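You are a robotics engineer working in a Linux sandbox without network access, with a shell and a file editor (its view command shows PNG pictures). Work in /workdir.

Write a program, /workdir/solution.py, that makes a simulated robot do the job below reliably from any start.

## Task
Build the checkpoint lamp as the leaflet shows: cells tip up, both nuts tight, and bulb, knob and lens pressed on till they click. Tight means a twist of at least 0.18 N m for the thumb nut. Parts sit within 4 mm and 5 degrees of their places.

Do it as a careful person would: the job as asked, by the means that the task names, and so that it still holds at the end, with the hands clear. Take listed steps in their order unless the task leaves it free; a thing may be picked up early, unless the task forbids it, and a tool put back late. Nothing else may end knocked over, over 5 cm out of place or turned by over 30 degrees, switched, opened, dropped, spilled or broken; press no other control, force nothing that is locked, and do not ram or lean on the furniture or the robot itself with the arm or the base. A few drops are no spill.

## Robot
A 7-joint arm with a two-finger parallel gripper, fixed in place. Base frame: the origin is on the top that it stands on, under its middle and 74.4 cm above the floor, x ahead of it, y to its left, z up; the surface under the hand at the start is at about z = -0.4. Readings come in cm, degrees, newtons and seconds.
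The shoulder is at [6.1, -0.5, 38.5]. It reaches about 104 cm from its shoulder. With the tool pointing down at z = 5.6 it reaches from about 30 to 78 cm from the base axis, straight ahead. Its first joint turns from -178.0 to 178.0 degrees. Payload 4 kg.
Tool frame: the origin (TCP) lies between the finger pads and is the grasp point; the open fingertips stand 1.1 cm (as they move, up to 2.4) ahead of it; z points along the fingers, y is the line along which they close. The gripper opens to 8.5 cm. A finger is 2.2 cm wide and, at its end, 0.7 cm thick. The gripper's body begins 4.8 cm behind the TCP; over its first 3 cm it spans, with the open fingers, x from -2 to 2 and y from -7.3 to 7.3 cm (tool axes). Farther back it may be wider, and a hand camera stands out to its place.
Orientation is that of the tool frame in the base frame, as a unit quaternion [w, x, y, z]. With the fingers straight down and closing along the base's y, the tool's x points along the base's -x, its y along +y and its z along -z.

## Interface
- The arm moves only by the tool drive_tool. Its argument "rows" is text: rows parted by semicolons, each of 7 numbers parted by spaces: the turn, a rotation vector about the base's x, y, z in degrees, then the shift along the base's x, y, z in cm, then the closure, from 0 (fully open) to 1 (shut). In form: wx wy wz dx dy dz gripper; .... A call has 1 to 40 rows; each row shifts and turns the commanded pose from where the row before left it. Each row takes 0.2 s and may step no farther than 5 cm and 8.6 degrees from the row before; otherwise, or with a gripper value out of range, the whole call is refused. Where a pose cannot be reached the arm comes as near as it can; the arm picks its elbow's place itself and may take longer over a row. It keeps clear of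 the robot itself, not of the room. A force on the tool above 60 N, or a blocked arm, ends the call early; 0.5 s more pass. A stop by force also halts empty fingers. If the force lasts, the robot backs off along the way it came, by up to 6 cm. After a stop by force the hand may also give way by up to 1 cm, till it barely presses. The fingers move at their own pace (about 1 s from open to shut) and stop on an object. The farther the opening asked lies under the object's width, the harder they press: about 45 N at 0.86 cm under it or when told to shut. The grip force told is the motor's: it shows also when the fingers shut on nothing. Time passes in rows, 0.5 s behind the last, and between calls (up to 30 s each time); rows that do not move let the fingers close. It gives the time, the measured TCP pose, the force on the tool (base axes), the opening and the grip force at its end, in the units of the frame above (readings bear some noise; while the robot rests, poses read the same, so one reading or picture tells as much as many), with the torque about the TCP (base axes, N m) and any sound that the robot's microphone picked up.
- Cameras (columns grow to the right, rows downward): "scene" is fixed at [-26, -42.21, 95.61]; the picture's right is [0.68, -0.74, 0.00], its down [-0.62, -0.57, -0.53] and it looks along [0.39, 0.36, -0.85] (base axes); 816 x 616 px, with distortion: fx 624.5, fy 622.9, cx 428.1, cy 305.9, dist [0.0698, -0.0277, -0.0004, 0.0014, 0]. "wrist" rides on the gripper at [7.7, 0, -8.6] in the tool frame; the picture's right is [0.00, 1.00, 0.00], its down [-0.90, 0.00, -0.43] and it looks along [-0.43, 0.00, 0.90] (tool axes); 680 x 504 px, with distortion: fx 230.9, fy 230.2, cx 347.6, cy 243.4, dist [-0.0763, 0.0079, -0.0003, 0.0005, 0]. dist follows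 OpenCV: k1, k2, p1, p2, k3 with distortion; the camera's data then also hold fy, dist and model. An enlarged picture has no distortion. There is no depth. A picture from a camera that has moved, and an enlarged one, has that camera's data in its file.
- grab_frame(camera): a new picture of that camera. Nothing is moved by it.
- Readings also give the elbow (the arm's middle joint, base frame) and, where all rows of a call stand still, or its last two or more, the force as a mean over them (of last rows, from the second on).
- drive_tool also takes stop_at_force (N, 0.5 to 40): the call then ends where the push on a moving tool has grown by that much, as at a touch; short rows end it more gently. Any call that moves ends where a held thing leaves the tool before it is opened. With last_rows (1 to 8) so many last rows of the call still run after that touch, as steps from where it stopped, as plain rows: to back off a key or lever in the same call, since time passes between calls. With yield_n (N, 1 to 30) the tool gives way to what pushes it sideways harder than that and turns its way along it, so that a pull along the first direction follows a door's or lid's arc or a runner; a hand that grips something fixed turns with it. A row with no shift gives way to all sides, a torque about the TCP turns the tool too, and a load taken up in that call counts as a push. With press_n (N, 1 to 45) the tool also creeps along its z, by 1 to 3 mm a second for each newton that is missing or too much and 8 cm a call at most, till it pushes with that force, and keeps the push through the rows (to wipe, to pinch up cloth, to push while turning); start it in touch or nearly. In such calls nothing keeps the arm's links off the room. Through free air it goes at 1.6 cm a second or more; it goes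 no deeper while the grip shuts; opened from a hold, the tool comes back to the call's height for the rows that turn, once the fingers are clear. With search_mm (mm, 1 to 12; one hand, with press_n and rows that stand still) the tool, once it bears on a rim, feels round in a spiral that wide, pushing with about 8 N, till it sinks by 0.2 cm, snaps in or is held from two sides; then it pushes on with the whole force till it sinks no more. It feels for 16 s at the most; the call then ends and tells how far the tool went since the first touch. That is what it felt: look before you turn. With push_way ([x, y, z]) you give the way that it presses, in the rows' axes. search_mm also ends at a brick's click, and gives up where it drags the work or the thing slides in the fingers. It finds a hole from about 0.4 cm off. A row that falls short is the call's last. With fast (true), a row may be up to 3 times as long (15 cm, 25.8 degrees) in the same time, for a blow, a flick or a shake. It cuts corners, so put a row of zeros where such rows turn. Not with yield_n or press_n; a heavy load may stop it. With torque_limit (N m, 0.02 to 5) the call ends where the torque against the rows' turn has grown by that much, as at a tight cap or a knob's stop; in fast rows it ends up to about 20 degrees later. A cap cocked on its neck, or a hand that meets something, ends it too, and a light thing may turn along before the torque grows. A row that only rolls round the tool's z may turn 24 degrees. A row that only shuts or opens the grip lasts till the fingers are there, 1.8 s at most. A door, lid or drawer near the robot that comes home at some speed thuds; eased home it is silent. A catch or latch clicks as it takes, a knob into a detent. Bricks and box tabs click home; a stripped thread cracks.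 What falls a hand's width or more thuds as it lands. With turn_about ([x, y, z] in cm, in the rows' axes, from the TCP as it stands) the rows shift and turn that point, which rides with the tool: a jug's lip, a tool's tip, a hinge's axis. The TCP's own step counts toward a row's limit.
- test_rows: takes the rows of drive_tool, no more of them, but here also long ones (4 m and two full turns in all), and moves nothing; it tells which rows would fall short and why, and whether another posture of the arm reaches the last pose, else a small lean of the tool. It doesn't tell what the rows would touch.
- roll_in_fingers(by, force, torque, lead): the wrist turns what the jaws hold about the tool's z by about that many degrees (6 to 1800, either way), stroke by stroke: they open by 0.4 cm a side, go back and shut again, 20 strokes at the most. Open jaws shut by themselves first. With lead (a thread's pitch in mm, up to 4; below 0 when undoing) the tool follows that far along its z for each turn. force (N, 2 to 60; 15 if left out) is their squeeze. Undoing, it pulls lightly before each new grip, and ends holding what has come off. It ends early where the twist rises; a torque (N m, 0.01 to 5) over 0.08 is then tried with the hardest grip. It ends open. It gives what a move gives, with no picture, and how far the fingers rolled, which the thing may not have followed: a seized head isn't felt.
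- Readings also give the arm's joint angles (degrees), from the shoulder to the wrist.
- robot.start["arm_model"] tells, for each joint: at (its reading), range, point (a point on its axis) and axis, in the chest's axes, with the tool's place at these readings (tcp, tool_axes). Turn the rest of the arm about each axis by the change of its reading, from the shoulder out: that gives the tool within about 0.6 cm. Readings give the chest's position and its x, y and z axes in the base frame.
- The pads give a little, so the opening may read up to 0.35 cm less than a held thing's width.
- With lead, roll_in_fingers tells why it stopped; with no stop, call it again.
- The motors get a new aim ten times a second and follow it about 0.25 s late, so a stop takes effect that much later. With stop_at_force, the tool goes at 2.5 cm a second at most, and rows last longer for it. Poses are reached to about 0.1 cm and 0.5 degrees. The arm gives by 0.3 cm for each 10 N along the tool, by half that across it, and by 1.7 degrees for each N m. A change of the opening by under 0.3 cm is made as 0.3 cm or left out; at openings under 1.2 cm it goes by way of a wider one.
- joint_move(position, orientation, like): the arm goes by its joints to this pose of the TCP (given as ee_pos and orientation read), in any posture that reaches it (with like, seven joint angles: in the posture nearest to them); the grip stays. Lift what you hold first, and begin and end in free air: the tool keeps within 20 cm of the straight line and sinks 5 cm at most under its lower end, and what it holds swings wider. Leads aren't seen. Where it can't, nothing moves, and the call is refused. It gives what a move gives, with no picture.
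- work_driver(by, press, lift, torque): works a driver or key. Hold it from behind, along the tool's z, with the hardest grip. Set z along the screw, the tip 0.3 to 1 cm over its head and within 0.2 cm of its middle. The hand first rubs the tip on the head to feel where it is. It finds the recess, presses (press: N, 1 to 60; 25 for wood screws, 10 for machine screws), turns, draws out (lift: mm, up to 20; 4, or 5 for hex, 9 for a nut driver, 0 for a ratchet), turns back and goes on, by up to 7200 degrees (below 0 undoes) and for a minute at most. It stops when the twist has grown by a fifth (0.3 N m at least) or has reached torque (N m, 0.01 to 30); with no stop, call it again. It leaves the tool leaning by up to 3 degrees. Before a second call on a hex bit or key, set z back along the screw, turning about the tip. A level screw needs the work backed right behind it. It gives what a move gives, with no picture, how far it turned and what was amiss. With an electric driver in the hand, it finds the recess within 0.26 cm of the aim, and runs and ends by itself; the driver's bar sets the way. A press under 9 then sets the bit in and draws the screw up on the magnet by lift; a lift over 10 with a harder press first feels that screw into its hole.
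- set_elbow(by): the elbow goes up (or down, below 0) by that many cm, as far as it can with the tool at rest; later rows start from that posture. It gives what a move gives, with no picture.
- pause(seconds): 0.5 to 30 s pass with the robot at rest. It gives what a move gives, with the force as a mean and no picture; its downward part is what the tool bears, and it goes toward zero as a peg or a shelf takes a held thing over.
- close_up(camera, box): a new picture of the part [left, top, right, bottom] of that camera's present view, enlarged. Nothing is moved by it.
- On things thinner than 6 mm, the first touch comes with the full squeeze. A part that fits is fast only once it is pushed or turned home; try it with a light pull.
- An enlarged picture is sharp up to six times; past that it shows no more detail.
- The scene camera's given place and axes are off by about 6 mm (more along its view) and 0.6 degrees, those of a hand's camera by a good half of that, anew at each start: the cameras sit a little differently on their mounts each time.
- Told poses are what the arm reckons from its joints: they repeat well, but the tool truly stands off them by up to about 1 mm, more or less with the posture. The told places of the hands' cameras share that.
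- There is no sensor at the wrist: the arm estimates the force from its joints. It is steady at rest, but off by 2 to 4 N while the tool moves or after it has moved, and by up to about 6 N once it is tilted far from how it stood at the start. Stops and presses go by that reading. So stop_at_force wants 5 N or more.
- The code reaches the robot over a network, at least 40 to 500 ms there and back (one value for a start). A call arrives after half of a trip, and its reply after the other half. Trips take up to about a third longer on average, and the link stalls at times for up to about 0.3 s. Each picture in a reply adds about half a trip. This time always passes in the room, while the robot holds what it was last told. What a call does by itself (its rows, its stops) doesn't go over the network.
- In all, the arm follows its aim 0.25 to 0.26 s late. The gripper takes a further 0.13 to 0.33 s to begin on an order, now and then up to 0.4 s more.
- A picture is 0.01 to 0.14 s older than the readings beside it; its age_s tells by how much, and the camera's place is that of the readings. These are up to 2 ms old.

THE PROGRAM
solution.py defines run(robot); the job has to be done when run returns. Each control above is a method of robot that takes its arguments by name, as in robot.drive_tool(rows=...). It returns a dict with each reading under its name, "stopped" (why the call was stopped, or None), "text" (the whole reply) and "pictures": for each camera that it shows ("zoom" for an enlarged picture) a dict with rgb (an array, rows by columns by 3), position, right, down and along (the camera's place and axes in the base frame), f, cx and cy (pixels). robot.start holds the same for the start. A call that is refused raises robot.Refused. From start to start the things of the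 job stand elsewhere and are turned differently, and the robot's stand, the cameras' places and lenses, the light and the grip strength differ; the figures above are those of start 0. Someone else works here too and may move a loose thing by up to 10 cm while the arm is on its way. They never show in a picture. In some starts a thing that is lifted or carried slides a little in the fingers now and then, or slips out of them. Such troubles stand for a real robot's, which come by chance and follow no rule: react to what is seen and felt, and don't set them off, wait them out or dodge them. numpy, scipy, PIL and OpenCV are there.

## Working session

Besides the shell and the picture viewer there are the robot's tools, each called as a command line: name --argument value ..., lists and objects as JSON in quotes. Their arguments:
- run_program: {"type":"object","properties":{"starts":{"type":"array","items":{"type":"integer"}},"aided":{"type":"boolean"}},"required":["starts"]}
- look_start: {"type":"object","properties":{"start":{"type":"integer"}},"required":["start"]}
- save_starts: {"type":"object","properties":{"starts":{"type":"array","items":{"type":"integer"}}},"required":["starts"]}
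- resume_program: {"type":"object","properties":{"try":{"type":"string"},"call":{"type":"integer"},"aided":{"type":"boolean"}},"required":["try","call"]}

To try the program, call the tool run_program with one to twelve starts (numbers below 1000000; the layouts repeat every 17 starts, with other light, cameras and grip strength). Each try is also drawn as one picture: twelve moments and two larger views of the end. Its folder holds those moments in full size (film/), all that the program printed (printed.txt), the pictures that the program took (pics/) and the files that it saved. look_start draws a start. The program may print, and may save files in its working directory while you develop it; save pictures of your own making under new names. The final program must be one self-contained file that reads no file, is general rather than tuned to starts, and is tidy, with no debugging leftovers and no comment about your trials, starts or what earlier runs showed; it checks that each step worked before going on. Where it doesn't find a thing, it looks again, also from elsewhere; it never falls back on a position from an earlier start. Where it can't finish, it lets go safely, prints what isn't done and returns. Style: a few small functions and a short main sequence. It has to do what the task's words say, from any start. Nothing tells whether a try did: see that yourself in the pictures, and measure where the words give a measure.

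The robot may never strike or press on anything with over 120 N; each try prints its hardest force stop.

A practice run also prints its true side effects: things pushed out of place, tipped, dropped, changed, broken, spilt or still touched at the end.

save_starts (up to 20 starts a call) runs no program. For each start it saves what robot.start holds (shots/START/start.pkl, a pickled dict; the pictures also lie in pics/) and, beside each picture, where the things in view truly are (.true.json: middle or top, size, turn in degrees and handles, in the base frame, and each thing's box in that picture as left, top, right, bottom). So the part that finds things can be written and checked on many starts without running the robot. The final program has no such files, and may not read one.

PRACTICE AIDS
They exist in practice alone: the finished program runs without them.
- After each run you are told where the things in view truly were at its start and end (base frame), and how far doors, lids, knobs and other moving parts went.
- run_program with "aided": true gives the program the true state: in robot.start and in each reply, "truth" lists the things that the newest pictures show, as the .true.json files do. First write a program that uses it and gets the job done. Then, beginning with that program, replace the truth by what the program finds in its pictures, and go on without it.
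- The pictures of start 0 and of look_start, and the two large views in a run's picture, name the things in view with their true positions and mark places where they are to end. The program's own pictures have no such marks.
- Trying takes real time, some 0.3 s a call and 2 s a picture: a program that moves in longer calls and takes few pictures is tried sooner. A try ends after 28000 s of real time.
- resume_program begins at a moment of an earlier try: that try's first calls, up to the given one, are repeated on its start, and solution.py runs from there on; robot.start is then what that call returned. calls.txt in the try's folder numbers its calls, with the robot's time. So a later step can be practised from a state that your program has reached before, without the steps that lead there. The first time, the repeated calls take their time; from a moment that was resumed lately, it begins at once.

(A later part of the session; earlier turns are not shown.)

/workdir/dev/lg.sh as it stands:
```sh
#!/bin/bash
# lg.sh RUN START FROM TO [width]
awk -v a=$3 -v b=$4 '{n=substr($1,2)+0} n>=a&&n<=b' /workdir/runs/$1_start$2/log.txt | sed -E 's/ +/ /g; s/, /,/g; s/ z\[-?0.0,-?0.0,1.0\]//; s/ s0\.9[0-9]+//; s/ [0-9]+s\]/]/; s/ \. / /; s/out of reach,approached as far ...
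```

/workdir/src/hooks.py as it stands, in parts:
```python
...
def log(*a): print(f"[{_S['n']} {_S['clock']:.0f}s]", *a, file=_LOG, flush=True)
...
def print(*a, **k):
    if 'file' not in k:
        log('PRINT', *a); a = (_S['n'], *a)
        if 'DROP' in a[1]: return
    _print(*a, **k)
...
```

run_program --starts '[0,274,277,279,284,288,291,294,296,301,305,278]' --aided true

```text
start 0: the program ran to its end; ended at 1405 s after 593 calls; force stops 0; side effects: none; picture: runs/028_start0/film.png
truly, at the start (base frame, cm): lamp base middle [27.7, -8.7, 4.3], turned -108.0 degrees; lamp cell middle [14.2, -32.8, 2.4], turned -26.0 degrees; lamp cell middle [33.2, -48.2, 2.4], turned -16.0 degrees; lamp cell middle [32.6, -26.6, 2.4], turned 71.0 degrees; lamp cell middle [19.9, -23.8, 2.4], turned -54.0 degrees; lamp cover middle [39.9, 19.9, 2.3], turned -133.0 degrees; reflector ring middle [20.6, 35.7, 0.5], turned 48.0 degrees; plug-in bulb middle [1.6, -27.9, 0.6], turned 34.0 degrees; amber lens middle [23.9, -34.7, 4.3], turned 117.0 degrees; switch knob middle [41.6, 2.4, 0.4], turned -164.0 degrees; leaflet middle [51.9, -17.6, 12.4], turned -97.0 degrees
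truly, at the end (base frame, cm): lamp base middle [28.9, -8.7, 4.3], turned -108.0 degrees; lamp cover middle [29.0, -8.6, 7.0], turned 72.0 degrees; thumb nut middle [31.3, -1.5, 8.3], turned -165.0 degrees; thumb nut middle [26.6, -15.8, 8.3], turned -146.0 degrees; amber lens middle [29.0, -8.6, 12.2], turned 158.0 degrees; switch knob middle [34.5, -5.0, 8.3], turned 146.0 degrees; leaflet middle [51.9, -17.6, 12.4], turned -97.0 degrees
151 cell: it is no longer where it was seen
593 The lamp is built.

start 274: the program ran to its end; ended at 1246 s after 515 calls; force stops 0; side effects: none; picture: runs/028_start274/film.png
truly, at the start (base frame, cm): lamp base middle [39.2, 0.2, 4.0], turned -32.0 degrees; lamp cell middle [56.2, 3.4, 2.1], turned 15.0 degrees; lamp cell middle [62.1, -17.8, 2.1], turned -68.0 degrees; lamp cell middle [51.3, 8.8, 2.1], turned -135.0 degrees; lamp cell middle [60.9, -1.1, 2.1], turned 14.0 degrees; lamp cover middle [25.0, 34.1, 2.0], turned -21.0 degrees; reflector ring middle [7.6, 28.7, 0.2], turned -136.0 degrees; thumb nut middle [42.1, 17.5, 0.1], turned -166.0 degrees; thumb nut middle [16.0, 3.8, 0.1], turned 87.0 degrees; plug-in bulb middle [54.0, -17.5, 0.4], turned -94.0 degrees; amber lens middle [53.1, -40.4, 4.0], turned -45.0 degrees; switch knob middle [37.2, 23.5, 0.1], turned 77.0 degrees; leaflet middle [64.9, 17.9, 12.1], turned -44.0 degrees
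truly, at the end (base frame, cm): lamp base middle [39.2, 0.2, 4.0], turned -32.0 degrees; lamp cover middle [39.3, 0.2, 6.7], turned -32.0 degrees; thumb nut middle [32.9, 4.1, 7.9], turned 96.0 degrees; thumb nut middle [45.5, -3.8, 7.9], turned -42.0 degrees; amber lens middle [39.3, 0.2, 11.8], turned 3.0 degrees; switch knob middle [41.6, -5.9, 8.0], turned -96.0 degrees
465 lens: it is no longer where it was seen
515 The lamp is built.

start 277: the program ran to its end; ended at 1403 s after 533 calls; force stops 0; side effects: none; picture: runs/028_start277/film.png
truly, at the start (base frame, cm): lamp base middle [35.2, 4.3, 4.1], turned -87.0 degrees; lamp cell middle [30.0, -14.8, 2.1], turned 12.0 degrees; lamp cell middle [34.9, -26.8, 2.1], turned -178.0 degrees; lamp cell middle [28.2, -45.9, 2.1], turned -71.0 degrees; lamp cell middle [23.0, -28.7, 2.1], turned -167.0 degrees; lamp cover middle [37.2, 34.2, 2.0], turned 8.0 degrees; reflector ring middle [11.3, 37.8, 0.0], turned -124.0 degrees; thumb nut middle [16.4, 4.2, -0.1], turned -8.0 degrees; thumb nut middle [35.8, 21.7, -0.1], turned 78.0 degrees; plug-in bulb middle [35.5, -15.5, 0.2], turned 76.0 degrees; amber lens middle [44.2, -27.6, 4.1], turned -13.0 degrees; switch knob middle [22.5, 1.1, 0.0], turned 75.0 degrees; leaflet middle [57.5, 4.3, 13.5], turned -82.0 degrees
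truly, at the end (base frame, cm): lamp base middle [35.2, 4.3, 4.1], turned -87.0 degrees; lamp cover middle [35.2, 4.3, 6.9], turned 93.0 degrees; thumb nut middle [34.8, 12.1, 8.2], turned -83.0 degrees; thumb nut middle [35.6, -3.6, 8.2], turned -173.0 degrees; amber lens middle [35.2, 4.3, 12.3], turned 45.0 degrees; switch knob middle [39.2, 9.9, 8.2], turned 102.0 degrees; leaflet middle [57.5, 4.3, 13.5], turned -82.0 degrees
532 The lamp is built.

start 279: the program ran to its end; ended at 2024 s after 814 calls; force stops 0; side effects: none; picture: runs/028_start279/film.png
truly, at the start (base frame, cm): lamp base middle [31.7, -3.6, 4.1], turned 93.0 degrees; lamp cell middle [38.3, -40.8, 2.2], turned -31.0 degrees; lamp cell middle [24.1, -47.7, 2.2], turned 130.0 degrees; lamp cell middle [8.1, -26.6, 2.2], turned 15.0 degrees; lamp cover middle [39.2, 31.5, 2.1], turned 76.0 degrees; reflector ring middle [21.9, 26.8, 0.1], turned -119.0 degrees; thumb nut middle [14.9, 7.1, 0.0], turned -38.0 degrees; thumb nut middle [25.3, 41.2, 0.0], turned 173.0 degrees; plug-in bulb middle [13.1, -34.8, 0.3], turned -88.0 degrees; amber lens middle [30.7, -25.4, 4.1], turned -42.0 degrees; switch knob middle [21.4, 16.8, 0.1], turned 32.0 degrees; leaflet middle [54.1, -5.4, 13.4], turned -94.0 degrees; bulb block middle [22.6, -39.1, 0.3], turned -94.0 degrees
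truly, at the end (base frame, cm): lamp base middle [32.1, -3.2, 4.1], turned 91.0 degrees; lamp cover middle [32.2, -3.1, 7.0], turned 90.0 degrees; thumb nut middle [32.2, -11.1, 8.3], turned -84.0 degrees; thumb nut middle [32.0, 4.7, 8.3], turned 160.0 degrees; amber lens middle [32.2, -3.1, 12.4], turned 164.0 degrees; switch knob middle [36.4, 2.3, 8.4], turned -115.0 degrees; leaflet middle [54.4, -5.3, 13.4], turned -94.0 degrees
105 cell: it slipped out of the fingers
338 thumb nut: it slipped out of the fingers
377 thumb nut: it slipped out of the fingers
448 thumb nut: it slipped out of the fingers
704 lens: it slipped out of the fingers
812 The lamp is built.

start 284: the program ran to its end; ended at 1584 s after 531 calls; force stops 0; side effects: none; picture: runs/028_start284/film.png
truly, at the start (base frame, cm): lamp base middle [32.4, -14.7, 4.7], turned -96.0 degrees; lamp cell middle [18.9, -37.2, 2.8], turned -162.0 degrees; lamp cell middle [36.6, -48.5, 2.8], turned -148.0 degrees; lamp cell middle [15.1, -26.6, 2.8], turned 157.0 degrees; lamp cell middle [17.5, -20.6, 2.8], turned -11.0 degrees; lamp cover middle [43.0, 20.1, 2.7], turned -22.0 degrees; reflector ring middle [15.9, 25.5, 0.7], turned -36.0 degrees; thumb nut middle [17.3, -13.9, 0.6], turned 91.0 degrees; thumb nut middle [35.1, 6.5, 0.6], turned 164.0 degrees; amber lens middle [27.9, -40.7, 4.7], turned -13.0 degrees; switch knob middle [24.7, 21.0, 0.7], turned 0.0 degrees; leaflet middle [53.1, -19.8, 14.2], turned -103.0 degrees
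truly, at the end (base frame, cm): lamp base middle [32.4, -14.7, 4.7], turned -96.0 degrees; lamp cover middle [32.4, -14.7, 7.5], turned -97.0 degrees; thumb nut middle [31.5, -22.4, 8.8], turned -36.0 degrees; thumb nut middle [33.3, -7.0, 8.8], turned 14.0 degrees; amber lens middle [32.4, -14.7, 12.9], turned 10.0 degrees; switch knob middle [27.6, -19.5, 8.8], turned -36.0 degrees; leaflet middle [53.1, -19.8, 14.2], turned -103.0 degrees
188 cover: it is no longer where it was seen
531 The lamp is built.

start 288: the program ran to its end; ended at 1520 s after 564 calls; force stops 1, the hardest at 60 N; side effects: none; picture: runs/028_start288/film.png
truly, at the start (base frame, cm): lamp base middle [31.2, -0.9, 3.8], turned -81.0 degrees; lamp cell middle [14.9, -32.9, 1.9], turned 162.0 degrees; lamp cell middle [25.3, -28.3, 1.9], turned 8.0 degrees; lamp cell middle [49.6, -30.6, 1.9], turned 171.0 degrees; lamp cell middle [31.4, -46.7, 1.9], turned 2.0 degrees; lamp cover middle [39.5, 25.6, 1.8], turned -93.0 degrees; reflector ring middle [16.8, 29.3, -0.1], turned -68.0 degrees; thumb nut middle [28.8, 18.9, -0.2], turned -17.0 degrees; thumb nut middle [28.2, 26.7, -0.2], turned -12.0 degrees; plug-in bulb middle [18.3, -22.4, 0.1], turned -39.0 degrees; amber lens middle [36.6, -25.3, 3.8], turned 77.0 degrees; switch knob middle [44.6, -7.1, -0.1], turned 144.0 degrees; bulb block middle [28.1, -38.9, 0.1], turned -93.0 degrees; leaflet middle [58.7, -4.3, 11.8], turned -93.0 degrees
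truly, at the end (base frame, cm): lamp base middle [32.5, 0.7, 3.8], turned -89.0 degrees; lamp cover middle [32.5, 0.5, 6.6], turned 91.0 degrees; thumb nut middle [32.6, -7.0, 7.8], turned -19.0 degrees; thumb nut middle [32.4, 8.3, 7.8], turned -53.0 degrees; amber lens middle [32.5, 0.5, 11.8], turned 118.0 degrees; switch knob middle [36.5, 5.8, 7.9], turned -156.0 degrees; leaflet middle [58.7, -4.3, 11.8], turned -93.0 degrees
245 thumb nut: it is no longer where it was seen
514 lens: it slipped out of the fingers
564 The lamp is built.

start 291: the program ran to its end; ended at 1216 s after 511 calls; force stops 0; side effects: none; picture: runs/028_start291/film.png
truly, at the start (base frame, cm): lamp base middle [39.2, 0.2, 4.0], turned -32.0 degrees; lamp cell middle [56.2, 3.4, 2.1], turned 15.0 degrees; lamp cell middle [62.1, -17.8, 2.1], turned -68.0 degrees; lamp cell middle [51.3, 8.8, 2.1], turned -135.0 degrees; lamp cell middle [60.9, -1.1, 2.1], turned 14.0 degrees; lamp cover middle [25.0, 34.1, 2.0], turned -21.0 degrees; reflector ring middle [7.6, 28.7, 0.2], turned -136.0 degrees; thumb nut middle [42.1, 17.5, 0.1], turned -166.0 degrees; thumb nut middle [16.0, 3.8, 0.1], turned 87.0 degrees; plug-in bulb middle [54.0, -17.5, 0.4], turned -94.0 degrees; amber lens middle [53.1, -40.4, 4.0], turned -45.0 degrees; switch knob middle [37.2, 23.5, 0.1], turned 77.0 degrees; leaflet middle [64.9, 17.9, 12.1], turned -44.0 degrees
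truly, at the end (base frame, cm): lamp base middle [39.2, 0.2, 4.0], turned -32.0 degrees; lamp cover middle [39.2, 0.1, 6.7], turned -32.0 degrees; thumb nut middle [32.9, 4.2, 7.9], turned 93.0 degrees; thumb nut middle [45.5, -3.8, 7.9], turned -125.0 degrees; amber lens middle [39.2, 0.1, 11.8], turned -7.0 degrees; switch knob middle [41.5, -6.0, 8.0], turned -126.0 degrees
124 cell: it is no longer where it was seen
511 The lamp is built.

start 294: the program ran to its end; ended at 1272 s after 527 calls; force stops 0; side effects: none; picture: runs/028_start294/film.png
truly, at the start (base frame, cm): lamp base middle [35.2, 4.3, 4.1], turned -87.0 degrees; lamp cell middle [30.0, -14.8, 2.1], turned 12.0 degrees; lamp cell middle [34.9, -26.8, 2.1], turned -178.0 degrees; lamp cell middle [28.2, -45.9, 2.1], turned -71.0 degrees; lamp cell middle [23.0, -28.7, 2.1], turned -167.0 degrees; lamp cover middle [37.2, 34.2, 2.0], turned 8.0 degrees; reflector ring middle [11.3, 37.8, 0.0], turned -124.0 degrees; thumb nut middle [16.4, 4.2, -0.1], turned -8.0 degrees; thumb nut middle [35.8, 21.7, -0.1], turned 78.0 degrees; plug-in bulb middle [35.5, -15.5, 0.2], turned 76.0 degrees; amber lens middle [44.2, -27.6, 4.1], turned -13.0 degrees; switch knob middle [22.5, 1.1, 0.0], turned 75.0 degrees; leaflet middle [57.5, 4.3, 13.5], turned -82.0 degrees
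truly, at the end (base frame, cm): lamp base middle [35.2, 4.3, 4.1], turned -87.0 degrees; lamp cover middle [35.2, 4.3, 6.9], turned 93.0 degrees; thumb nut middle [34.7, 12.1, 8.2], turned -71.0 degrees; thumb nut middle [35.6, -3.6, 8.2], turned 159.0 degrees; amber lens middle [35.2, 4.3, 12.3], turned 40.0 degrees; switch knob middle [39.1, 9.9, 8.2], turned 88.0 degrees; leaflet middle [57.5, 4.3, 13.5], turned -82.0 degrees
526 The lamp is built.

start 296: the program ran to its end; ended at 1304 s after 547 calls; force stops 0; side effects: none; picture: runs/028_start296/film.png
truly, at the start (base frame, cm): lamp base middle [31.7, -3.6, 4.1], turned 93.0 degrees; lamp cell middle [38.3, -40.8, 2.2], turned -31.0 degrees; lamp cell middle [24.1, -47.7, 2.2], turned 130.0 degrees; lamp cell middle [8.1, -26.6, 2.2], turned 15.0 degrees; lamp cell middle [18.0, -18.6, 2.2], turned 67.0 degrees; lamp cover middle [39.2, 31.5, 2.1], turned 76.0 degrees; reflector ring middle [21.9, 26.8, 0.1], turned -119.0 degrees; thumb nut middle [14.9, 7.1, 0.0], turned -38.0 degrees; thumb nut middle [25.3, 41.2, 0.0], turned 173.0 degrees; plug-in bulb middle [13.1, -34.8, 0.3], turned -88.0 degrees; amber lens middle [30.7, -25.4, 4.1], turned -42.0 degrees; switch knob middle [21.4, 16.8, 0.1], turned 32.0 degrees; leaflet middle [54.1, -5.4, 13.4], turned -94.0 degrees
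truly, at the end (base frame, cm): lamp base middle [31.6, -3.5, 4.1], turned 93.0 degrees; lamp cover middle [31.7, -3.6, 7.0], turned 93.0 degrees; thumb nut middle [32.1, -11.4, 8.3], turned -58.0 degrees; thumb nut middle [31.2, 4.4, 8.3], turned 83.0 degrees; amber lens middle [31.7, -3.6, 12.4], turned 0.0 degrees; switch knob middle [35.7, 2.1, 8.4], turned 55.0 degrees; leaflet middle [54.1, -5.4, 13.4], turned -94.0 degrees
86 cell: it is no longer where it was seen
547 The lamp is built.

start 301: the program ran to its end; ended at 1450 s after 538 calls; force stops 0; side effects: none; picture: runs/028_start301/film.png
truly, at the start (base frame, cm): lamp base middle [32.4, -14.7, 4.7], turned -96.0 degrees; lamp cell middle [18.9, -37.2, 2.8], turned -162.0 degrees; lamp cell middle [36.6, -48.5, 2.8], turned -148.0 degrees; lamp cell middle [15.1, -26.6, 2.8], turned 157.0 degrees; lamp cell middle [17.5, -20.6, 2.8], turned -11.0 degrees; lamp cover middle [43.0, 20.1, 2.7], turned -22.0 degrees; reflector ring middle [15.9, 25.5, 0.7], turned -36.0 degrees; thumb nut middle [17.3, -13.9, 0.6], turned 91.0 degrees; thumb nut middle [35.1, 6.5, 0.6], turned 164.0 degrees; plug-in bulb middle [2.4, -27.0, 0.9], turned 123.0 degrees; amber lens middle [27.9, -40.7, 4.7], turned -13.0 degrees; switch knob middle [24.7, 21.0, 0.7], turned 0.0 degrees; leaflet middle [53.1, -19.8, 14.2], turned -103.0 degrees; bulb block middle [17.5, -49.3, 0.9], turned -102.0 degrees
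truly, at the end (base frame, cm): lamp base middle [32.4, -14.7, 4.7], turned -96.0 degrees; lamp cover middle [32.4, -14.8, 7.5], turned -97.0 degrees; thumb nut middle [31.5, -22.4, 8.8], turned -42.0 degrees; thumb nut middle [33.2, -7.0, 8.8], turned 13.0 degrees; amber lens middle [32.4, -14.8, 12.9], turned 10.0 degrees; switch knob middle [27.6, -19.6, 8.8], turned -146.0 degrees; leaflet middle [53.1, -19.8, 14.2], turned -103.0 degrees
162 cell: it is no longer where it was seen
538 The lamp is built.

start 305: the program ran to its end; ended at 1378 s after 529 calls; force stops 0; side effects: none; picture: runs/028_start305/film.png
truly, at the start (base frame, cm): lamp base middle [31.2, -0.9, 3.8], turned -81.0 degrees; lamp cell middle [14.9, -32.9, 1.9], turned 162.0 degrees; lamp cell middle [25.3, -28.3, 1.9], turned 8.0 degrees; lamp cell middle [49.6, -30.6, 1.9], turned 171.0 degrees; lamp cell middle [31.4, -46.7, 1.9], turned 2.0 degrees; lamp cover middle [39.5, 25.6, 1.8], turned -93.0 degrees; reflector ring middle [16.8, 29.3, -0.1], turned -68.0 degrees; thumb nut middle [28.8, 18.9, -0.2], turned -17.0 degrees; thumb nut middle [28.2, 26.7, -0.2], turned -12.0 degrees; plug-in bulb middle [18.3, -22.4, 0.1], turned -39.0 degrees; amber lens middle [36.6, -25.3, 3.8], turned 77.0 degrees; switch knob middle [44.6, -7.1, -0.1], turned 144.0 degrees; leaflet middle [58.7, -4.3, 11.8], turned -93.0 degrees
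truly, at the end (base frame, cm): lamp base middle [31.9, -0.3, 3.8], turned -83.0 degrees; lamp cover middle [31.9, -0.4, 6.6], turned 97.0 degrees; thumb nut middle [30.9, 7.3, 7.8], turned -31.0 degrees; thumb nut middle [32.8, -7.8, 7.8], turned -138.0 degrees; amber lens middle [31.9, -0.4, 11.8], turned 114.0 degrees; switch knob middle [35.3, 5.3, 7.9], turned -28.0 degrees; leaflet middle [58.7, -4.3, 11.8], turned -93.0 degrees
291 thumb nut: it is no longer where it was seen
529 The lamp is built.

start 278: the program ran to its end; ended at 1192 s after 496 calls; force stops 0; side effects: none; picture: runs/028_start278/film.png
truly, at the start (base frame, cm): lamp base middle [35.2, 31.2, 3.9], turned 107.0 degrees; lamp cell middle [52.3, 7.4, 2.0], turned 112.0 degrees; lamp cell middle [15.7, 20.4, 2.0], turned 84.0 degrees; lamp cell middle [13.5, 27.1, 2.0], turned 14.0 degrees; lamp cell middle [21.0, 7.4, 2.0], turned 84.0 degrees; lamp cover middle [43.7, 71.0, 1.9], turned 138.0 degrees; reflector ring middle [14.1, 70.1, 0.0], turned -51.0 degrees; thumb nut middle [17.4, 44.2, -0.1], turned -69.0 degrees; thumb nut middle [21.9, 57.5, -0.1], turned -130.0 degrees; plug-in bulb middle [45.3, -12.2, 0.2], turned 80.0 degrees; amber lens middle [42.1, 4.6, 3.9], turned 163.0 degrees; switch knob middle [24.5, 51.0, 0.0], turned 31.0 degrees; leaflet middle [57.6, 35.6, 13.3], turned -90.0 degrees; bulb block middle [31.0, -2.0, 0.2], turned -87.0 degrees
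truly, at the end (base frame, cm): lamp base middle [35.1, 31.2, 3.9], turned 107.0 degrees; lamp cover middle [35.2, 31.0, 6.6], turned 107.0 degrees; thumb nut middle [37.3, 23.9, 7.8], turned -101.0 degrees; thumb nut middle [32.9, 38.4, 7.8], turned -162.0 degrees; amber lens middle [35.2, 31.0, 11.8], turned -161.0 degrees; switch knob middle [37.6, 37.2, 7.9], turned 27.0 degrees; bulb block middle [31.0, -2.0, 0.2], turned -87.0 degrees
495 The lamp is built.
```

```bash
cd /workdir; mkdir -p old/v9; cp src/*.py old/v9/; cat > dev/forces.py <<'E'
# lists calls with notable force or odd stops
import sys,re,glob,numpy as np
for run in sys.argv[1:]:
  for d in sorted(glob.glob(f'/workdir/runs/{run}*')):
    step=''
    for l in open(d+'/log.txt'):
        if '==== install' in l: step=l.split('install')[1].split('real')[0].strip()
        m=re.search(r'^\[(\d+) .*?\. (\w+) (.*?)(\[.*?\]) F (\[.*?\]).* q \[.*?\](.*)',l)
        if m and 'press_' not in l and 'roll_' not in l:
            F=np.linalg.norm(eval(m[5])); odd=m[6].strip() and not re.search('TOUCH|heard|left the tool',m[6]) and m[2]!='set_e'
            if F>16 or odd or ('stop_a=10' in l and 'TOUCH' in l): print(d.split('/')[-1].replace('_start','/'),m[1],step,m[2],m[3].strip(),np.round(eval(m[4])).astype(int),'F',np.round(eval(m[5])).astype(int),m[6].replace('out of reach, approached as far as the arm can','OOR').replace('stopped in row','STOP')[:100])
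E
python3 dev/forces.py 028
```

```text
028/0 61  drive 10 stop_a=30 [28 -9  5] F [-22  -3   2]  
028/288 328 thumb nut drive 1 [31  7 10] F [0 0 1]  stops so far: 1, the hardest at 60 N
028/288 329 thumb nut drive 2 stop_a=6 [31  7 10] F [ 0 -1  2]  stops so far: 1, the hardest at 60 N
028/288 331 thumb nut drive 1 [31  7 10] F [-1 -1  1]  stops so far: 1, the hardest at 60 N
028/288 332 thumb nut drive 2 stop_a=6 [31  7 10] F [0 1 0]  stops so far: 1, the hardest at 60 N
028/288 334 thumb nut drive 1 [31  7 11] F [0 0 2]  stops so far: 1, the hardest at 60 N
028/288 335 thumb nut drive 4 stop_a=6 [31  7 10] F [ 1 -1  2]  stops so far: 1, the hardest at 60 N
028/288 337 thumb nut drive 1 [33  8 10] F [0 0 1]  stops so far: 1, the hardest at 60 N
028/288 338 thumb nut drive 2 [33  8 14] F [ 0 -2  0]  stops so far: 1, the hardest at 60 N
028/288 339 thumb nut joint  [31  3 19] F [ 2 -3  3]  stops so far: 1, the hardest at 60 N
028/288 340 thumb nut joint  [28 -1 24] F [ 1 -3  0]  stops so far: 1, the hardest at 60 N
028/288 342 thumb nut joint  [28 -1 30] F [ 1 -1  0]  stops so far: 1, the hardest at 60 N
028/288 345 thumb nut joint  [29  0 24] F [ 0 -1  1]  stops so far: 1, the hardest at 60 N
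028/288 347 thumb nut joint  [34  9 23] F [ 1 -2  1]  stops so far: 1, the hardest at 60 N
028/288 349 reflector ring joint  [27 22 27] F [ 2 -1  1]  stops so far: 1, the hardest at 60 N
028/288 350 reflector ring joint  [15 38 30] F [ 3 -2  3]  stops so far: 1, the hardest at 60 N
028/288 353 reflector ring joint  [14 22 30] F [2 0 2]  stops so far: 1, the hardest at 60 N
028/288 356 reflector ring drive 1 [14 22 30] F [2 0 2]  stops so far: 1, the hardest at 60 N
028/288 357 reflector ring joint  [17 29 15] F [ 1 -2  3]  stops so far: 1, the hardest at 60 N
028/288 358 reflector ring drive 11 stop_a=10 [17 29  4] F [ 1 -2  2]  stops so far: 1, the hardest at 60 N
028/288 360 reflector ring drive 5 stop_a=6 [17 29  3] F [ 0 -2  1]  stops so far: 1, the hardest at 60 N
028/288 361 reflector ring drive 8 stop_a=6 [17 29  1] F [-1 -3  2]  stops so far: 1, the hardest at 60 N
028/288 362 reflector ring drive 2 stop_a=6 [17 29  1] F [-1 -2  2]  stops so far: 1, the hardest at 60 N
028/288 363 reflector ring drive 1 [17 29  1] F [-1 -2  3]  stops so far: 1, the hardest at 60 N
028/288 364 reflector ring drive 5 [17 29 14] F [ 0 -1 -2]  stops so far: 1, the hardest at 60 N
028/288 365 reflector ring joint  [28 15 19] F [ 2 -1  0]  stops so far: 1, the hardest at 60 N
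028/288 366 reflector ring joint  [27  0 24] F [ 2 -2  1]  stops so far: 1, the hardest at 60 N
028/288 368 reflector ring joint  [33  0 14] F [-1 -1  1]  stops so far: 1, the hardest at 60 N
028/288 369 reflector ring drive 6 stop_a=6 [33  0 13] F [ 0 -1  0]  stops so far: 1, the hardest at 60 N
028/288 370 reflector ring drive 3 stop_a=6 [33  0 12] F [ 1 -1  1]  stops so far: 1, the hardest at 60 N
028/288 371 reflector ring drive 3 stop_a=6 [33  0 12] F [ 0 -1  1]  stops so far: 1, the hardest at 60 N
028/288 372 reflector ring drive 10 stop_a=6 [33  0 10] F [ 1 -2  2]  stops so far: 1, the hardest at 60 N
028/288 373 reflector ring drive 1 [33  0 10] F [ 0 -3  1]  stops so far: 1, the hardest at 60 N
028/288 374 reflector ring drive 2 [32  0 14] F [ 0 -2 -1]  stops so far: 1, the hardest at 60 N
028/288 375 reflector ring joint  [29  0 24] F [ 2 -1  0]  stops so far: 1, the hardest at 60 N
028/288 377 reflector ring joint  [34  1 24] F [ 2 -2 -2]  stops so far: 1, the hardest at 60 N
028/288 379 bulb joint  [ 30 -18  27] F [ 1 -1  0]  stops so far: 1, the hardest at 60 N
028/288 380 bulb joint  [ 14 -33  30] F [ 1 -1  1]  stops so far: 1, the hardest at 60 N
028/288 383 bulb joint  [ 17 -19  30] F [ 0 -1  1]  stops so far: 1, the hardest at 60 N
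028/288 386 bulb drive 1 [ 17 -19  30] F [ 1 -1  1]  stops so far: 1, the hardest at 60 N
028/288 387 bulb joint  [ 17 -21  16] F [ 1 -2  3]  stops so far: 1, the hardest at 60 N
028/288 388 bulb joint  [ 17 -22   5] F [ 1 -1  2]  stops so far: 1, the hardest at 60 N
028/288 390 bulb drive 4 stop_a=6 [ 18 -22   4] F [ 2 -1  2]  stops so far: 1, the hardest at 60 N
028/288 391 bulb drive 10 stop_a=6 [ 18 -22   2] F [ 1 -1  1]  stops so far: 1, the hardest at 60 N
028/288 392 bulb drive 2 stop_a=6 [ 18 -22   2] F [ 0 -1  2]  stops so far: 1, the hardest at 60 N
028/288 393 bulb drive 1 [ 18 -22   2] F [ 0 -1  2]  stops so far: 1, the hardest at 60 N
028/288 394 bulb drive 1 [ 18 -22   4] F [0 0 0]  stops so far: 1, the hardest at 60 N
028/288 395 bulb joint  [ 13 -29   4] F [ 0 -1 -1]  stops so far: 1, the hardest at 60 N
028/288 396 bulb joint  [  5 -36   4] F [2 1 0]  stops so far: 1, the hardest at 60 N
028/288 397 bulb drive 1 stop_a=10 [  6 -36   4] F [2 0 0]  stops so far: 1, the hardest at 60 N
028/288 400 bulb drive 1 [  6 -36   2] F [ 0 -2  1]  stops so far: 1, the hardest at 60 N
028/288 401 bulb drive 3 stop_a=6 [  5 -36   4] F [ 1 -1  0]  stops so far: 1, the hardest at 60 N
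028/288 402 bulb joint  [  6 -32  18] F [ 0 -3  0]  stops so far: 1, the hardest at 60 N
028/288 403 bulb joint  [  6 -28  30] F [ 1 -1  0]  stops so far: 1, the hardest at 60 N
028/288 406 bulb joint  [ 17 -27  30] F [ 1 -3  0]  stops so far: 1, the hardest at 60 N
028/288 409 bulb joint  [  5 -29  30] F [ 2 -2  0]  stops so far: 1, the hardest at 60 N
028/288 412 bulb drive 1 [  5 -29  30] F [ 2 -2  0]  stops so far: 1, the hardest at 60 N
028/288 413 bulb joint  [  9 -30  25] F [ 0 -2  2]  stops so far: 1, the hardest at 60 N
028/288 414 bulb joint  [ 13 -31  20] F [ 1 -2  0]  stops so far: 1, the hardest at 60 N
028/288 415 bulb joint  [ 10 -34  17] F [ 1 -2  1]  stops so far: 1, the hardest at 60 N
028/288 416 bulb joint  [  6 -36  14] F [-1 -4 -1]  stops so far: 1, the hardest at 60 N
028/288 417 bulb drive 10 stop_a=10 [  6 -36   5] F [ 1 -3 -1]  stops so far: 1, the hardest at 60 N
028/288 419 bulb drive 5 stop_a=6 [  6 -36   4] F [ 0 -2  0]  stops so far: 1, the hardest at 60 N
028/288 420 bulb drive 11 stop_a=6 [  6 -36   2] F [ 0 -2  0]  stops so far: 1, the hardest at 60 N
028/288 421 bulb drive 2 stop_a=6 [  6 -36   1] F [ 0 -2  0]  stops so far: 1, the hardest at 60 N
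028/288 422 bulb drive 1 [  6 -36   2] F [ 0 -3  1]  stops so far: 1, the hardest at 60 N
028/288 423 bulb drive 5 [  6 -36  16] F [ 0 -3 -2]  stops so far: 1, the hardest at 60 N
028/288 424 bulb joint  [ 10 -34  19] F [ 0 -2 -2]  stops so far: 1, the hardest at 60 N
028/288 425 bulb joint  [ 14 -31  22] F [-1 -3  0]  stops so far: 1, the hardest at 60 N
028/288 426 bulb joint  [ 23 -23  22] F [ 0 -2  0]  stops so far: 1, the hardest at 60 N
028/288 427 bulb joint  [ 29 -13  23] F [ 2 -3  0]  stops so far: 1, the hardest at 60 N
028/288 428 bulb joint  [30 -4 24] F [ 0 -3 -1]  stops so far: 1, the hardest at 60 N
028/288 430 bulb joint  [39 12 24] F [ 2 -2  2]  stops so far: 1, the hardest at 60 N
028/288 431 bulb joint  [33  2 17] F [ 1 -2  0]  stops so far: 1, the hardest at 60 N
028/288 432 bulb drive 2 stop_a=10 [33  2 16] F [-2 -3  0]  stops so far: 1, the hardest at 60 N
028/288 433 bulb drive 5 stop_a=6 [33  2 15] F [-2 -3 -1]  stops so far: 1, the hardest at 60 N
028/288 434 bulb drive 3 stop_a=6 [33  2 14] F [-1 -2 -1]  stops so far: 1, the hardest at 60 N
028/288 435 bulb drive 2 stop_a=6 [33  2 14] F [ 0 -3 -1]  stops so far: 1, the hardest at 60 N
028/288 439 bulb drive 1 [33  2 13] F [ 0 -2  0]  stops so far: 1, the hardest at 60 N
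028/288 440 bulb drive 2 [33  2 17] F [ 1 -1 -1]  stops so far: 1, the hardest at 60 N
028/288 441 bulb joint  [39 12 25] F [ 0 -2  1]  stops so far: 1, the hardest at 60 N
028/288 442 bulb joint  [33  0 18] F [ 0 -1  1]  stops so far: 1, the hardest at 60 N
028/288 443 bulb drive 2 stop_a=10 [33  1 17] F [ 1 -1  0]  stops so far: 1, the hardest at 60 N
028/288 444 bulb drive 1 [33  1 17] F [ 1 -1  0]  stops so far: 1, the hardest at 60 N
028/288 445 bulb drive 3 stop_a=6 [33  0 17] F [ 1 -1  1]  stops so far: 1, the hardest at 60 N
028/288 449 bulb drive 1 [33  0 17] F [ 0 -2  0]  stops so far: 1, the hardest at 60 N
028/288 450 bulb joint  [29  0 24] F [ 0 -2  1]  stops so far: 1, the hardest at 60 N
028/288 452 bulb joint  [34  1 26] F [ 0 -1  0]  stops so far: 1, the hardest at 60 N
028/288 454 knob joint  [29  5 30] F [ 1 -2  1]  stops so far: 1, the hardest at 60 N
028/288 457 knob joint  [37 -6 30] F [ 0 -4  0]  stops so far: 1, the hardest at 60 N
028/288 460 knob drive 1 [37 -6 30] F [ 0 -3  0]  stops so far: 1, the hardest at 60 N
028/288 461 knob joint  [40 -8 17] F [0 0 3]  stops so far: 1, the hardest at 60 N
028/288 462 knob joint  [44 -7 14] F [ 1 -3  2]  stops so far: 1, the hardest at 60 N
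028/288 463 knob drive 10 stop_a=10 [44 -7  4] F [ 0 -1  2]  stops so far: 1, the hardest at 60 N
028/288 465 knob drive 5 stop_a=6 [44 -7  4] F [-1 -1  1]  stops so far: 1, the hardest at 60 N
028/288 466 knob drive 8 stop_a=6 [44 -7  2] F [-1 -1  3]  stops so far: 1, the hardest at 60 N
028/288 467 knob drive 2 stop_a=6 [44 -7  2] F [-1  0  3]  stops so far: 1, the hardest at 60 N
028/288 468 knob drive 1 [44 -7  2] F [-1  0  3]  stops so far: 1, the hardest at 60 N
028/288 469 knob drive 5 [44 -7 17] F [ 0 -3  0]  stops so far: 1, the hardest at 60 N
028/288 470 knob joint  [40 -8 19] F [ 1 -2  1]  stops so far: 1, the hardest at 60 N
028/288 471 knob joint  [29 -4 24] F [ 1 -2  0]  stops so far: 1, the hardest at 60 N
028/288 473 knob joint  [34  0 22] F [-2 -2  2]  stops so far: 1, the hardest at 60 N
028/288 474 knob joint  [36  5 19] F [0 1 2]  stops so far: 1, the hardest at 60 N
028/288 475 knob drive 7 stop_a=10 [36  5 13] F [-1  0  1]  stops so far: 1, the hardest at 60 N
028/288 476 knob drive 4 stop_a=6 [36  5 12] F [ 0 -2  2]  stops so far: 1, the hardest at 60 N
028/288 477 knob drive 3 stop_a=6 [37  5 12] F [ 0 -2  2]  OOR: row 1 (row 1: joint 4, 7 at its end (1 is at the shoulder); short by 0.3 cm and 0.0 degrees) /
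028/288 478 knob drive 5 stop_a=6 [36  5 11] F [-1 -1  2]  stops so far: 1, the hardest at 60 N
028/288 483 knob drive 1 [36  5 10] F [-1  0  2]  stops so far: 1, the hardest at 60 N
028/288 484 knob drive 3 [36  5 18] F [0 0 1]  stops so far: 1, the hardest at 60 N
028/288 486 knob joint  [35  3 20] F [ 1 -2  1]  stops so far: 1, the hardest at 60 N
028/288 487 knob joint  [34  0 22] F [0 0 2]  stops so far: 1, the hardest at 60 N
028/288 488 knob joint  [37  6 18] F [ 0 -1  2]  stops so far: 1, the hardest at 60 N
028/288 489 knob drive 6 stop_a=10 [37  6 12] F [-1 -2  4]  stops so far: 1, the hardest at 60 N
028/288 490 knob drive 1 [37  6 12] F [ 0 -2  4]  stops so far: 1, the hardest at 60 N
028/288 491 knob drive 3 stop_a=6 [37  6 12] F [-1 -3  4]  stops so far: 1, the hardest at 60 N
028/288 495 knob drive 3 [37  6 17] F [ 2 -2  0]  stops so far: 1, the hardest at 60 N
028/288 496 knob joint  [29  0 24] F [ 0 -1  1]  stops so far: 1, the hardest at 60 N
028/288 498 knob joint  [38  6 23] F [ 1 -2  0]  stops so far: 1, the hardest at 60 N
028/288 500 lens joint  [ 33 -14  27] F [ 2 -1 -2]  stops so far: 1, the hardest at 60 N
028/288 501 lens joint  [ 20 -25  30] F [ 0 -2  0]  stops so far: 1, the hardest at 60 N
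028/288 504 lens joint  [ 31 -20  30] F [-1 -2  1]  stops so far: 1, the hardest at 60 N
028/288 507 lens drive 1 [ 31 -20  30] F [-1 -1  1]  stops so far: 1, the hardest at 60 N
028/288 508 lens joint  [ 37 -25  12] F [-2 -1  1]  stops so far: 1, the hardest at 60 N
028/288 510 lens drive 4 stop_a=6 [ 37 -25  11] F [ 0 -2  0]  stops so far: 1, the hardest at 60 N
028/288 511 lens drive 9 stop_a=6 [ 37 -25  10] F [1 0 1]  stops so far: 1, the hardest at 60 N
028/288 512 lens drive 2 stop_a=6 [ 37 -25   9] F [ 0 -1  2]  stops so far: 1, the hardest at 60 N
028/288 513 lens drive 1 [ 37 -25   9] F [ 0 -1  2]  stops so far: 1, the hardest at 60 N
028/288 515 lens drive 1 [ 37 -25  22] F [ 1 -2  1]  stops so far: 1, the hardest at 60 N
028/288 516 lens joint  [ 31 -20  30] F [ 1 -2  2]  stops so far: 1, the hardest at 60 N
028/288 519 lens joint  [29  0 23] F [ 1 -1  0]  stops so far: 1, the hardest at 60 N
028/288 521 lens joint  [ 26 -11  27] F [ 1 -2  2]  stops so far: 1, the hardest at 60 N
028/288 522 lens joint  [ 18 -21  30] F [ 1 -1  2]  stops so far: 1, the hardest at 60 N
028/288 525 lens joint  [ 30 -20  30] F [ 1 -2  0]  stops so far: 1, the hardest at 60 N
028/288 528 lens drive 1 [ 30 -20  30] F [ 1 -2  1]  stops so far: 1, the hardest at 60 N
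028/288 529 lens joint  [ 36 -25  12] F [ 0 -1  1]  stops so far: 1, the hardest at 60 N
028/288 531 lens drive 4 stop_a=6 [ 36 -25  11] F [ 0 -2  2]  stops so far: 1, the hardest at 60 N
028/288 532 lens drive 9 stop_a=6 [ 36 -25  10] F [ 1 -2  3]  stops so far: 1, the hardest at 60 N
028/288 533 lens drive 2 stop_a=6 [ 36 -25   9] F [ 0 -2  2]  stops so far: 1, the hardest at 60 N
028/288 534 lens drive 1 [ 36 -25   9] F [ 1 -2  2]  stops so far: 1, the hardest at 60 N
028/288 535 lens drive 6 [ 36 -25  26] F [ 0 -2 -2]  stops so far: 1, the hardest at 60 N
028/288 536 lens joint  [32 -9 26] F [ 1 -2  0]  stops so far: 1, the hardest at 60 N
028/288 537 lens joint  [25  0 26] F [ 2 -3  0]  stops so far: 1, the hardest at 60 N
028/288 538 lens drive 3 stop_a=10 [25  0 24] F [ 0 -1  2]  stops so far: 1, the hardest at 60 N
028/288 540 lens drive 1 [24  0 26] F [ 1 -2 -2]  stops so far: 1, the hardest at 60 N
028/288 541 lens joint  [33  0 26] F [ 0 -2 -2]  stops so far: 1, the hardest at 60 N
028/288 542 lens drive 7 stop_a=10 [33  1 20] F [ 0 -4  0]  stops so far: 1, the hardest at 60 N
028/288 543 lens drive 5 stop_a=6 [33  0 19] F [-1 -3  0]  stops so far: 1, the hardest at 60 N
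028/288 544 lens drive 3 stop_a=6 [33  0 18] F [ 0 -3  1]  stops so far: 1, the hardest at 60 N
028/288 545 lens drive 2 stop_a=6 [33  0 18] F [-1 -3  1]  stops so far: 1, the hardest at 60 N
028/288 549 lens drive 1 [33  1 17] F [-1 -3  2]  stops so far: 1, the hardest at 60 N
028/288 550 lens drive 2 [33  1 21] F [-1 -3  0]  stops so far: 1, the hardest at 60 N
028/288 551 lens joint  [33  1 21] F [ 0 -3  0]  stops so far: 1, the hardest at 60 N
028/288 552 lens drive 1 stop_a=10 [33  0 20] F [ 2 -2  1]  stops so far: 1, the hardest at 60 N
028/288 553 lens drive 1 [33  0 20] F [ 2 -2  1]  stops so far: 1, the hardest at 60 N
028/288 554 lens drive 3 stop_a=6 [33  0 20] F [ 1 -2  2]  stops so far: 1, the hardest at 60 N
028/288 558 lens drive 1 [33  0 20] F [ 2  0 -1]  stops so far: 1, the hardest at 60 N
028/288 559 lens joint  [29  0 24] F [ 1 -2  0]  stops so far: 1, the hardest at 60 N
028/288 561 lens joint  [34  1 27] F [ 0 -2  2]  stops so far: 1, the hardest at 60 N
028/288 563 lens drive 1 [34  1 27] F [ 0 -2  3]  stops so far: 1, the hardest at 60 N
028/288 564 lens joint  [36  0 40] F [ 1 -3  0]  stops so far: 1, the hardest at 60 N
```

```bash
cd /workdir; sed -i "s|        if '==== install' in l|        l=re.sub(r'(/ )?(force )?stops so far.*','',l)\n        if '==== install' in l|" dev/forces.py; sed -i "s|s/stopped in row/STOP/|s/stopped in row/STOP/; s/stops so far.*//|" dev/lg.sh; python3 dev/forces.py 028 | head; dev/lg.sh 028 288 318 345 330 | grep -vE "TRUE|measure" | head -34
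```

```text
028/0 61  drive 10 stop_a=30 [28 -9  5] F [-22  -3   2]  
028/288 477 knob drive 3 stop_a=6 [37  5 12] F [ 0 -2  2]  OOR: row 1 (row 1: joint 4, 7 at its end (1 is at the shoulder); short by 0.3 cm and 0.0 degrees) 
[318] fit <cover [31.74 -1.13 3.66] yaw95.7 sc0.75> d [-0. 0. -0.02 -0. 0.01 0. ] 
[318] sight_lamp -> 
[319] joint [28.02,5.55,16.98] F [1.3,-1.2,1.0] Tz -0.09 w 2.52 q [14,20,0,144,0,16,2] 
[320] fit <stud [30.88 6.6 6.84] yaw95.7 sc0.75> d [ 0. 0. 0. -0.09 0.13 0. ] 
[320] stud_offset -> [-0.09 0.13 0. ]
[320] aim -> [30.86 6.61 9.57][-0.3,-0.5,0.7]
[321] joint [30.81,6.61,13.7] F [-1.6,-1.2,0.3] Tz 0.07 w 2.52 q [15,28,0,142,0,10,1] 
[322] drive 7 stop_a=6 [30.9,6.64,12.46] F [-0.8,-0.4,0.7] Tz 0.15 w 2.52 q [16,31,1,142,0,7,1] 
[323] drive 3 stop_a=6 [30.88,6.61,11.98] F [0.1,1.0,-0.7] Tz 0.13 w 2.52 q [15,32,0,142,0,5,1] 
[324] drive 3 stop_a=6 [30.81,6.59,11.56] F [0.1,0.6,0.8] Tz 0.08 w 2.52 q [16,33,1,142,0,4,1] 
[325] drive 14 stop_a=6 [30.91,6.65,10.39] F [1.9,-0.6,0.7] Tz 0.16 w 2.52 q [16,35,1,142,0,2,1] STOP 8: TOUCH
[326] drive 9 stop_a=6 [30.91,6.66,10.39] F [1.6,-0.1,1.0] Tz 0.16 w 2.52 q [16,35,1,143,0,2,0] STOP 3: TOUCH
[326] insert -> 
[327] roll_ by=1800 torque=0.35 [31.15,6.75,10.18] F [-2.4,-0.7,-1.6] Tz -0.01 w 2.52 q [32,38,24,142,-77,15,-74] 
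[328] drive 1 [31.21,6.78,10.18] F [0.1,-0.5,1.3] Tz 0.05 w 3.36 q [32,38,24,142,-76,15,-74] 
[329] drive 2 stop_a=6 [31.21,6.7,9.85] F [0.5,-0.6,1.7] Tz 0.03 w 3.36 q [31,38,22,142,-79,14,-72] 
[330] roll_ by=1800 torque=0.35 [31.35,6.93,9.5] F [-0.8,-0.7,0.9] Tz 0.02 w 3.65 q [30,38,21,143,-90,13,-152] 
[331] drive 1 [31.35,6.93,9.5] F [-0.8,-0.8,0.9] Tz 0.02 w 3.31 q [30,38,21,143,-90,13,-152] 
[332] drive 2 stop_a=6 [31.39,6.92,9.94] F [-0.4,0.7,0.5] Tz -0.02 w 3.31 q [30,38,21,142,-85,13,-156] 
[333] roll_ by=1800 torque=0.35 [30.96,7.38,10.58] F [0.6,0.0,2.1] Tz -0.06 w 3.77 q [38,38,31,143,-82,19,-160] 
[334] drive 1 [30.95,7.38,10.58] F [0.5,0.0,2.1] Tz -0.06 w 3.36 q [38,38,31,143,-82,19,-160] 
[335] drive 4 stop_a=6 [30.97,7.39,9.82] F [1.2,-0.9,1.7] Tz 0.09 w 3.36 q [37,39,30,143,-87,19,-155] 
[336] roll_ by=1800 torque=0.35 [32.59,8.15,9.83] F [0.0,-0.2,0.6] Tz 0.06 w 3.71 q [17,37,1,140,-32,3,-42] 
[337] drive 1 [32.59,8.15,9.82] F [0.0,-0.2,0.6] Tz 0.05 w 3.31 q [17,37,1,140,-32,3,-42] 
[338] drive 2 [32.56,8.18,13.99] F [-0.1,-1.7,0.5] Tz 0.0 w 3.31 q [26,28,12,139,-29,14,-45] 
[339] joint [30.58,2.99,18.8] F [1.6,-3.0,3.0] Tz -0.12 w 3.31 q [9,17,2,141,-2,22,-35] 
[340] joint [27.69,-0.91,23.52] F [0.9,-2.7,-0.5] Tz -0.04 w 3.31 q [-5,5,-2,140,0,34,0] 
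[341] fit <cover [31.71 -1.11 3.66] yaw98.0 sc0.18> d [ 0. -0. 2.29 -0.03 0.02 0. ] 
[342] joint [27.96,-1.03,29.97] F [0.7,-1.0,0.4] Tz -0.03 w 3.31 q [-5,-4,-2,132,0,52,1] 
[344] fit <cover [32.6 0.52 3.66] yaw90.7 sc0.84> d [ 0. 0. 0.72 -0.04 -0.25 0. ] 
[344] fit <cover [32.6 0.53 3.66] yaw90.7 sc0.85> d [ 0. 0. -5.28 -0.04 -0.25 0. ] 
[344] fit <cover [32.6 0.53 3.66] yaw90.7 sc0.85> d [ 0. 0. 6.71 -0.04 -0.25 0. ] 
[344] fit <cover [32.6 0.52 3.66] yaw-89.3 sc0.81> d [ 0. 0. 0.74 -0.04 -0.25 0. ] 
[344] fit <cover [32.6 0.52 3.66] yaw-89.3 sc0.80> d [ 0. 0. -5.26 -0.04 -0.25 0. ] 
```

```bash
cd /workdir; grep -E "^\[(327|330|333|336) " runs/028_start288/log.txt | sed 's/.* q \[/[/' | cut -c1-420; echo; grep -H " roll_ " runs/02[48]*/log.txt | sed -E 's/runs\/0(..)_start([0-9]+)\/log.txt:\[([0-9]+).* q \[([^]]*)\]/\2:\3 \4/; s/fingers rolled: //; s/, /,/g; s/stops so far[^/]*//' | awk '{split($2,q,","); t=""; for(i=4;i<=NF;i++) t=t" "$i; c[substr(t,1,110)]++} END{for(k in c) print c[k],k}'
```

```text
[32, 38, 24, 142, -77, 15, -74] stops so far: 1, the hardest at 60 N / stopped: the force on the tool passed its limit at 60 N (the readings are from after the stop); the commanded pose is now the measured one / fingers rolled: 690.0 / strokes: 5
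[30, 38, 21, 143, -90, 13, -152] stops so far: 1, the hardest at 60 N / fingers rolled: 810.0 / strokes: 6
[38, 38, 31, 143, -82, 19, -160] stops so far: 1, the hardest at 60 N / fingers rolled: 720.0 / strokes: 5
[17, 37, 1, 140, -32, 3, -42] stops so far: 1, the hardest at 60 N / fingers rolled: 255.0 / strokes: 7 / stopped: the twist at the wrist rose to the torque asked for

1  810.0 / strokes: 6
10  / strokes: 5 / stopped: the twist at the wrist rose to the torque asked for
1  / strokes: 7 / stopped: the twist at the wrist rose to the torque asked for
1  720.0 / strokes: 5
11  / strokes: 6 / stopped: the twist at the wrist rose to the torque asked for
60  / strokes: 5
13  / strokes: 4 / stopped: the twist at the wrist rose to the torque asked for
47  / strokes: 6
1  stopped: the force on the tool passed its limit at 60 N (the readings are from after the stop); the commanded
12  / strokes: 3 / stopped: the twist at the wrist rose to the torque asked for
1  255.0 / strokes: 7 / stopped: the twist at the wrist rose to the torque asked for
```

```bash
cd /workdir; cat > dev/rolls.py <<'E'
# drift of the tool while rolling each nut
import sys,re,glob,numpy as np
R=[]
for run in sys.argv[1:]:
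  for d in sorted(glob.glob(f'/workdir/runs/{run}*')):
    last=None; cur=None
    for l in open(d+'/log.txt'):
        m=re.search(r'^\[(\d+) .*?\. (\w+) (.*?)(\[.*?\]) F (\[.*?\]).* q (\[.*?\])(.*)',l)
        if 'insert ->' in l: cur=None; first=last
        if not m: continue
        last=(np.array(eval(m[4])),eval(m[6]))
        if m[2]=='roll_':
            if cur is None: cur=dict(d=d[-12:].replace('_start','/').split('/',1)[-1],r=np.hypot(first[0][0]-6,first[0][1]),q=first[1],drift=0,n=0,tw=0,stop=0,F=0); R.append(cur)
            cur['drift']=max(cur['drift'],np.linalg.norm((last[0]-first[0])[:2])); cur['n']+=1; cur['tw']=max(cur['tw'],abs(last[1][4])); cur['stop']+='limit' in m[7]; cur['F']=max(cur['F'],np.linalg.norm(eval(m[5])))
for c in sorted(R,key=lambda c:c['r']):
    if c['r']<28.5 or c['drift']>.4: print(f"{c['d']} r{c['r']:.1f} q4={c['q'][3]} q6={c['q'][5]} q7={c['q'][6]} drift{c['drift']:.1f} n{c['n']} tw{c['tw']} F{c['F']:.0f}"+' STOP'*c['stop'],end=' | ')
print(len(R))
E
python3 dev/rolls.py 019 021 024 028
```

```text
028/0 r25.4 q4=142 q6=3 q7=5 drift0.1 n3 tw84 F1 | 220 r25.6 q4=143 q6=2 q7=3 drift0.1 n4 tw100 F2 | 019/33 r25.7 q4=143 q6=2 q7=-4 drift0.2 n4 tw170 F2 | 211 r25.7 q4=142 q6=4 q7=3 drift0.9 n3 tw148 F2 | 296 r25.7 q4=142 q6=3 q7=2 drift0.2 n3 tw81 F2 | 252 r25.7 q4=142 q6=4 q7=0 drift0.2 n3 tw83 F1 | 279 r25.7 q4=142 q6=4 q7=3 drift0.9 n3 tw81 F2 | 019/64 r25.8 q4=142 q6=6 q7=14 drift0.1 n4 tw78 F4 | 288 r25.8 q4=143 q6=2 q7=0 drift2.2 n4 tw90 F3 STOP | 242 r25.9 q4=141 q6=4 q7=-6 drift0.1 n3 tw82 F3 | 019/26 r25.9 q4=142 q6=4 q7=10 drift0.3 n3 tw82 F2 | 208 r25.9 q4=142 q6=3 q7=-4 drift0.1 n3 tw83 F2 | 247 r25.9 q4=142 q6=2 q7=-5 drift0.2 n3 tw82 F2 | 305 r25.9 q4=142 q6=3 q7=0 drift0.2 n4 tw83 F2 | 218 r25.9 q4=142 q6=4 q7=5 drift0.1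 n3 tw83 F2 | 019/48 r25.9 q4=142 q6=3 q7=-1 drift0.3 n3 tw84 F2 | 019/0 r26.0 q4=142 q6=4 q7=-1 drift0.2 n3 tw80 F3 | 028/0 r26.0 q4=142 q6=4 q7=1 drift0.0 n3 tw81 F2 | 246 r26.1 q4=141 q6=6 q7=5 drift0.5 n4 tw82 F1 | 255 r26.1 q4=142 q6=4 q7=4 drift0.2 n3 tw81 F2 | 204 r26.2 q4=141 q6=5 q7=7 drift0.1 n3 tw83 F4 | 019/0 r26.4 q4=141 q6=4 q7=7 drift0.1 n3 tw81 F1 | 251 r26.4 q4=141 q6=7 q7=0 drift0.2 n4 tw77 F4 | 255 r26.4 q4=141 q6=4 q7=0 drift0.1 n3 tw80 F1 | 019/42 r26.5 q4=140 q6=6 q7=-8 drift0.1 n4 tw82 F1 | 204 r26.5 q4=141 q6=4 q7=0 drift0.1 n3 tw80 F4 | 206 r27.2 q4=139 q6=5 q7=-2 drift0.3 n3 tw78 F2 | 274 r27.3 q4=139 q6=5 q7=0 drift0.1 n3 tw79 F3 | 019/28 r27.3 q4=139 q6=7 q7=4 drift0.1 n3 tw75 F3 | 249 r27.3 q4=139 q6=7 q7=-2 drift0.2 n3 tw76 F2 | 291 r27.3 q4=139 q6=5 q7=-1 drift0.1 n3 tw78 F4 | 019/33 r27.9 q4=138 q6=6 q7=12 drift0.1 n4 tw80 F3 | 220 r27.9 q4=139 q6=5 q7=6 drift0.2 n4 tw79 F2 | 288 r28.1 q4=138 q6=6 q7=6 drift0.2 n4 tw80 F3 | 305 r28.1 q4=138 q6=6 q7=6 drift0.2 n4 tw81 F2 | 216 r28.1 q4=137 q6=9 q7=-2 drift0.0 n4 tw76 F3 | 284 r28.1 q4=137 q6=9 q7=-2 drift0.1 n4 tw76 F3 | 301 r28.2 q4=138 q6=9 q7=-2 drift0.2 n4 tw76 F2 | 279 r28.5 q4=136 q6=9 q7=-5 drift0.1 n3 tw76 F3 | 252 r30.1 q4=135 q6=10 q7=3 drift0.6 n3 tw76 F1 | 019/48 r30.3 q4=134 q6=11 q7=11 drift0.6 n3 tw78 F2 | 244 r39.4 q4=117 q6=22 q7=21 drift0.7 n3 tw61 F3 | 96
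```

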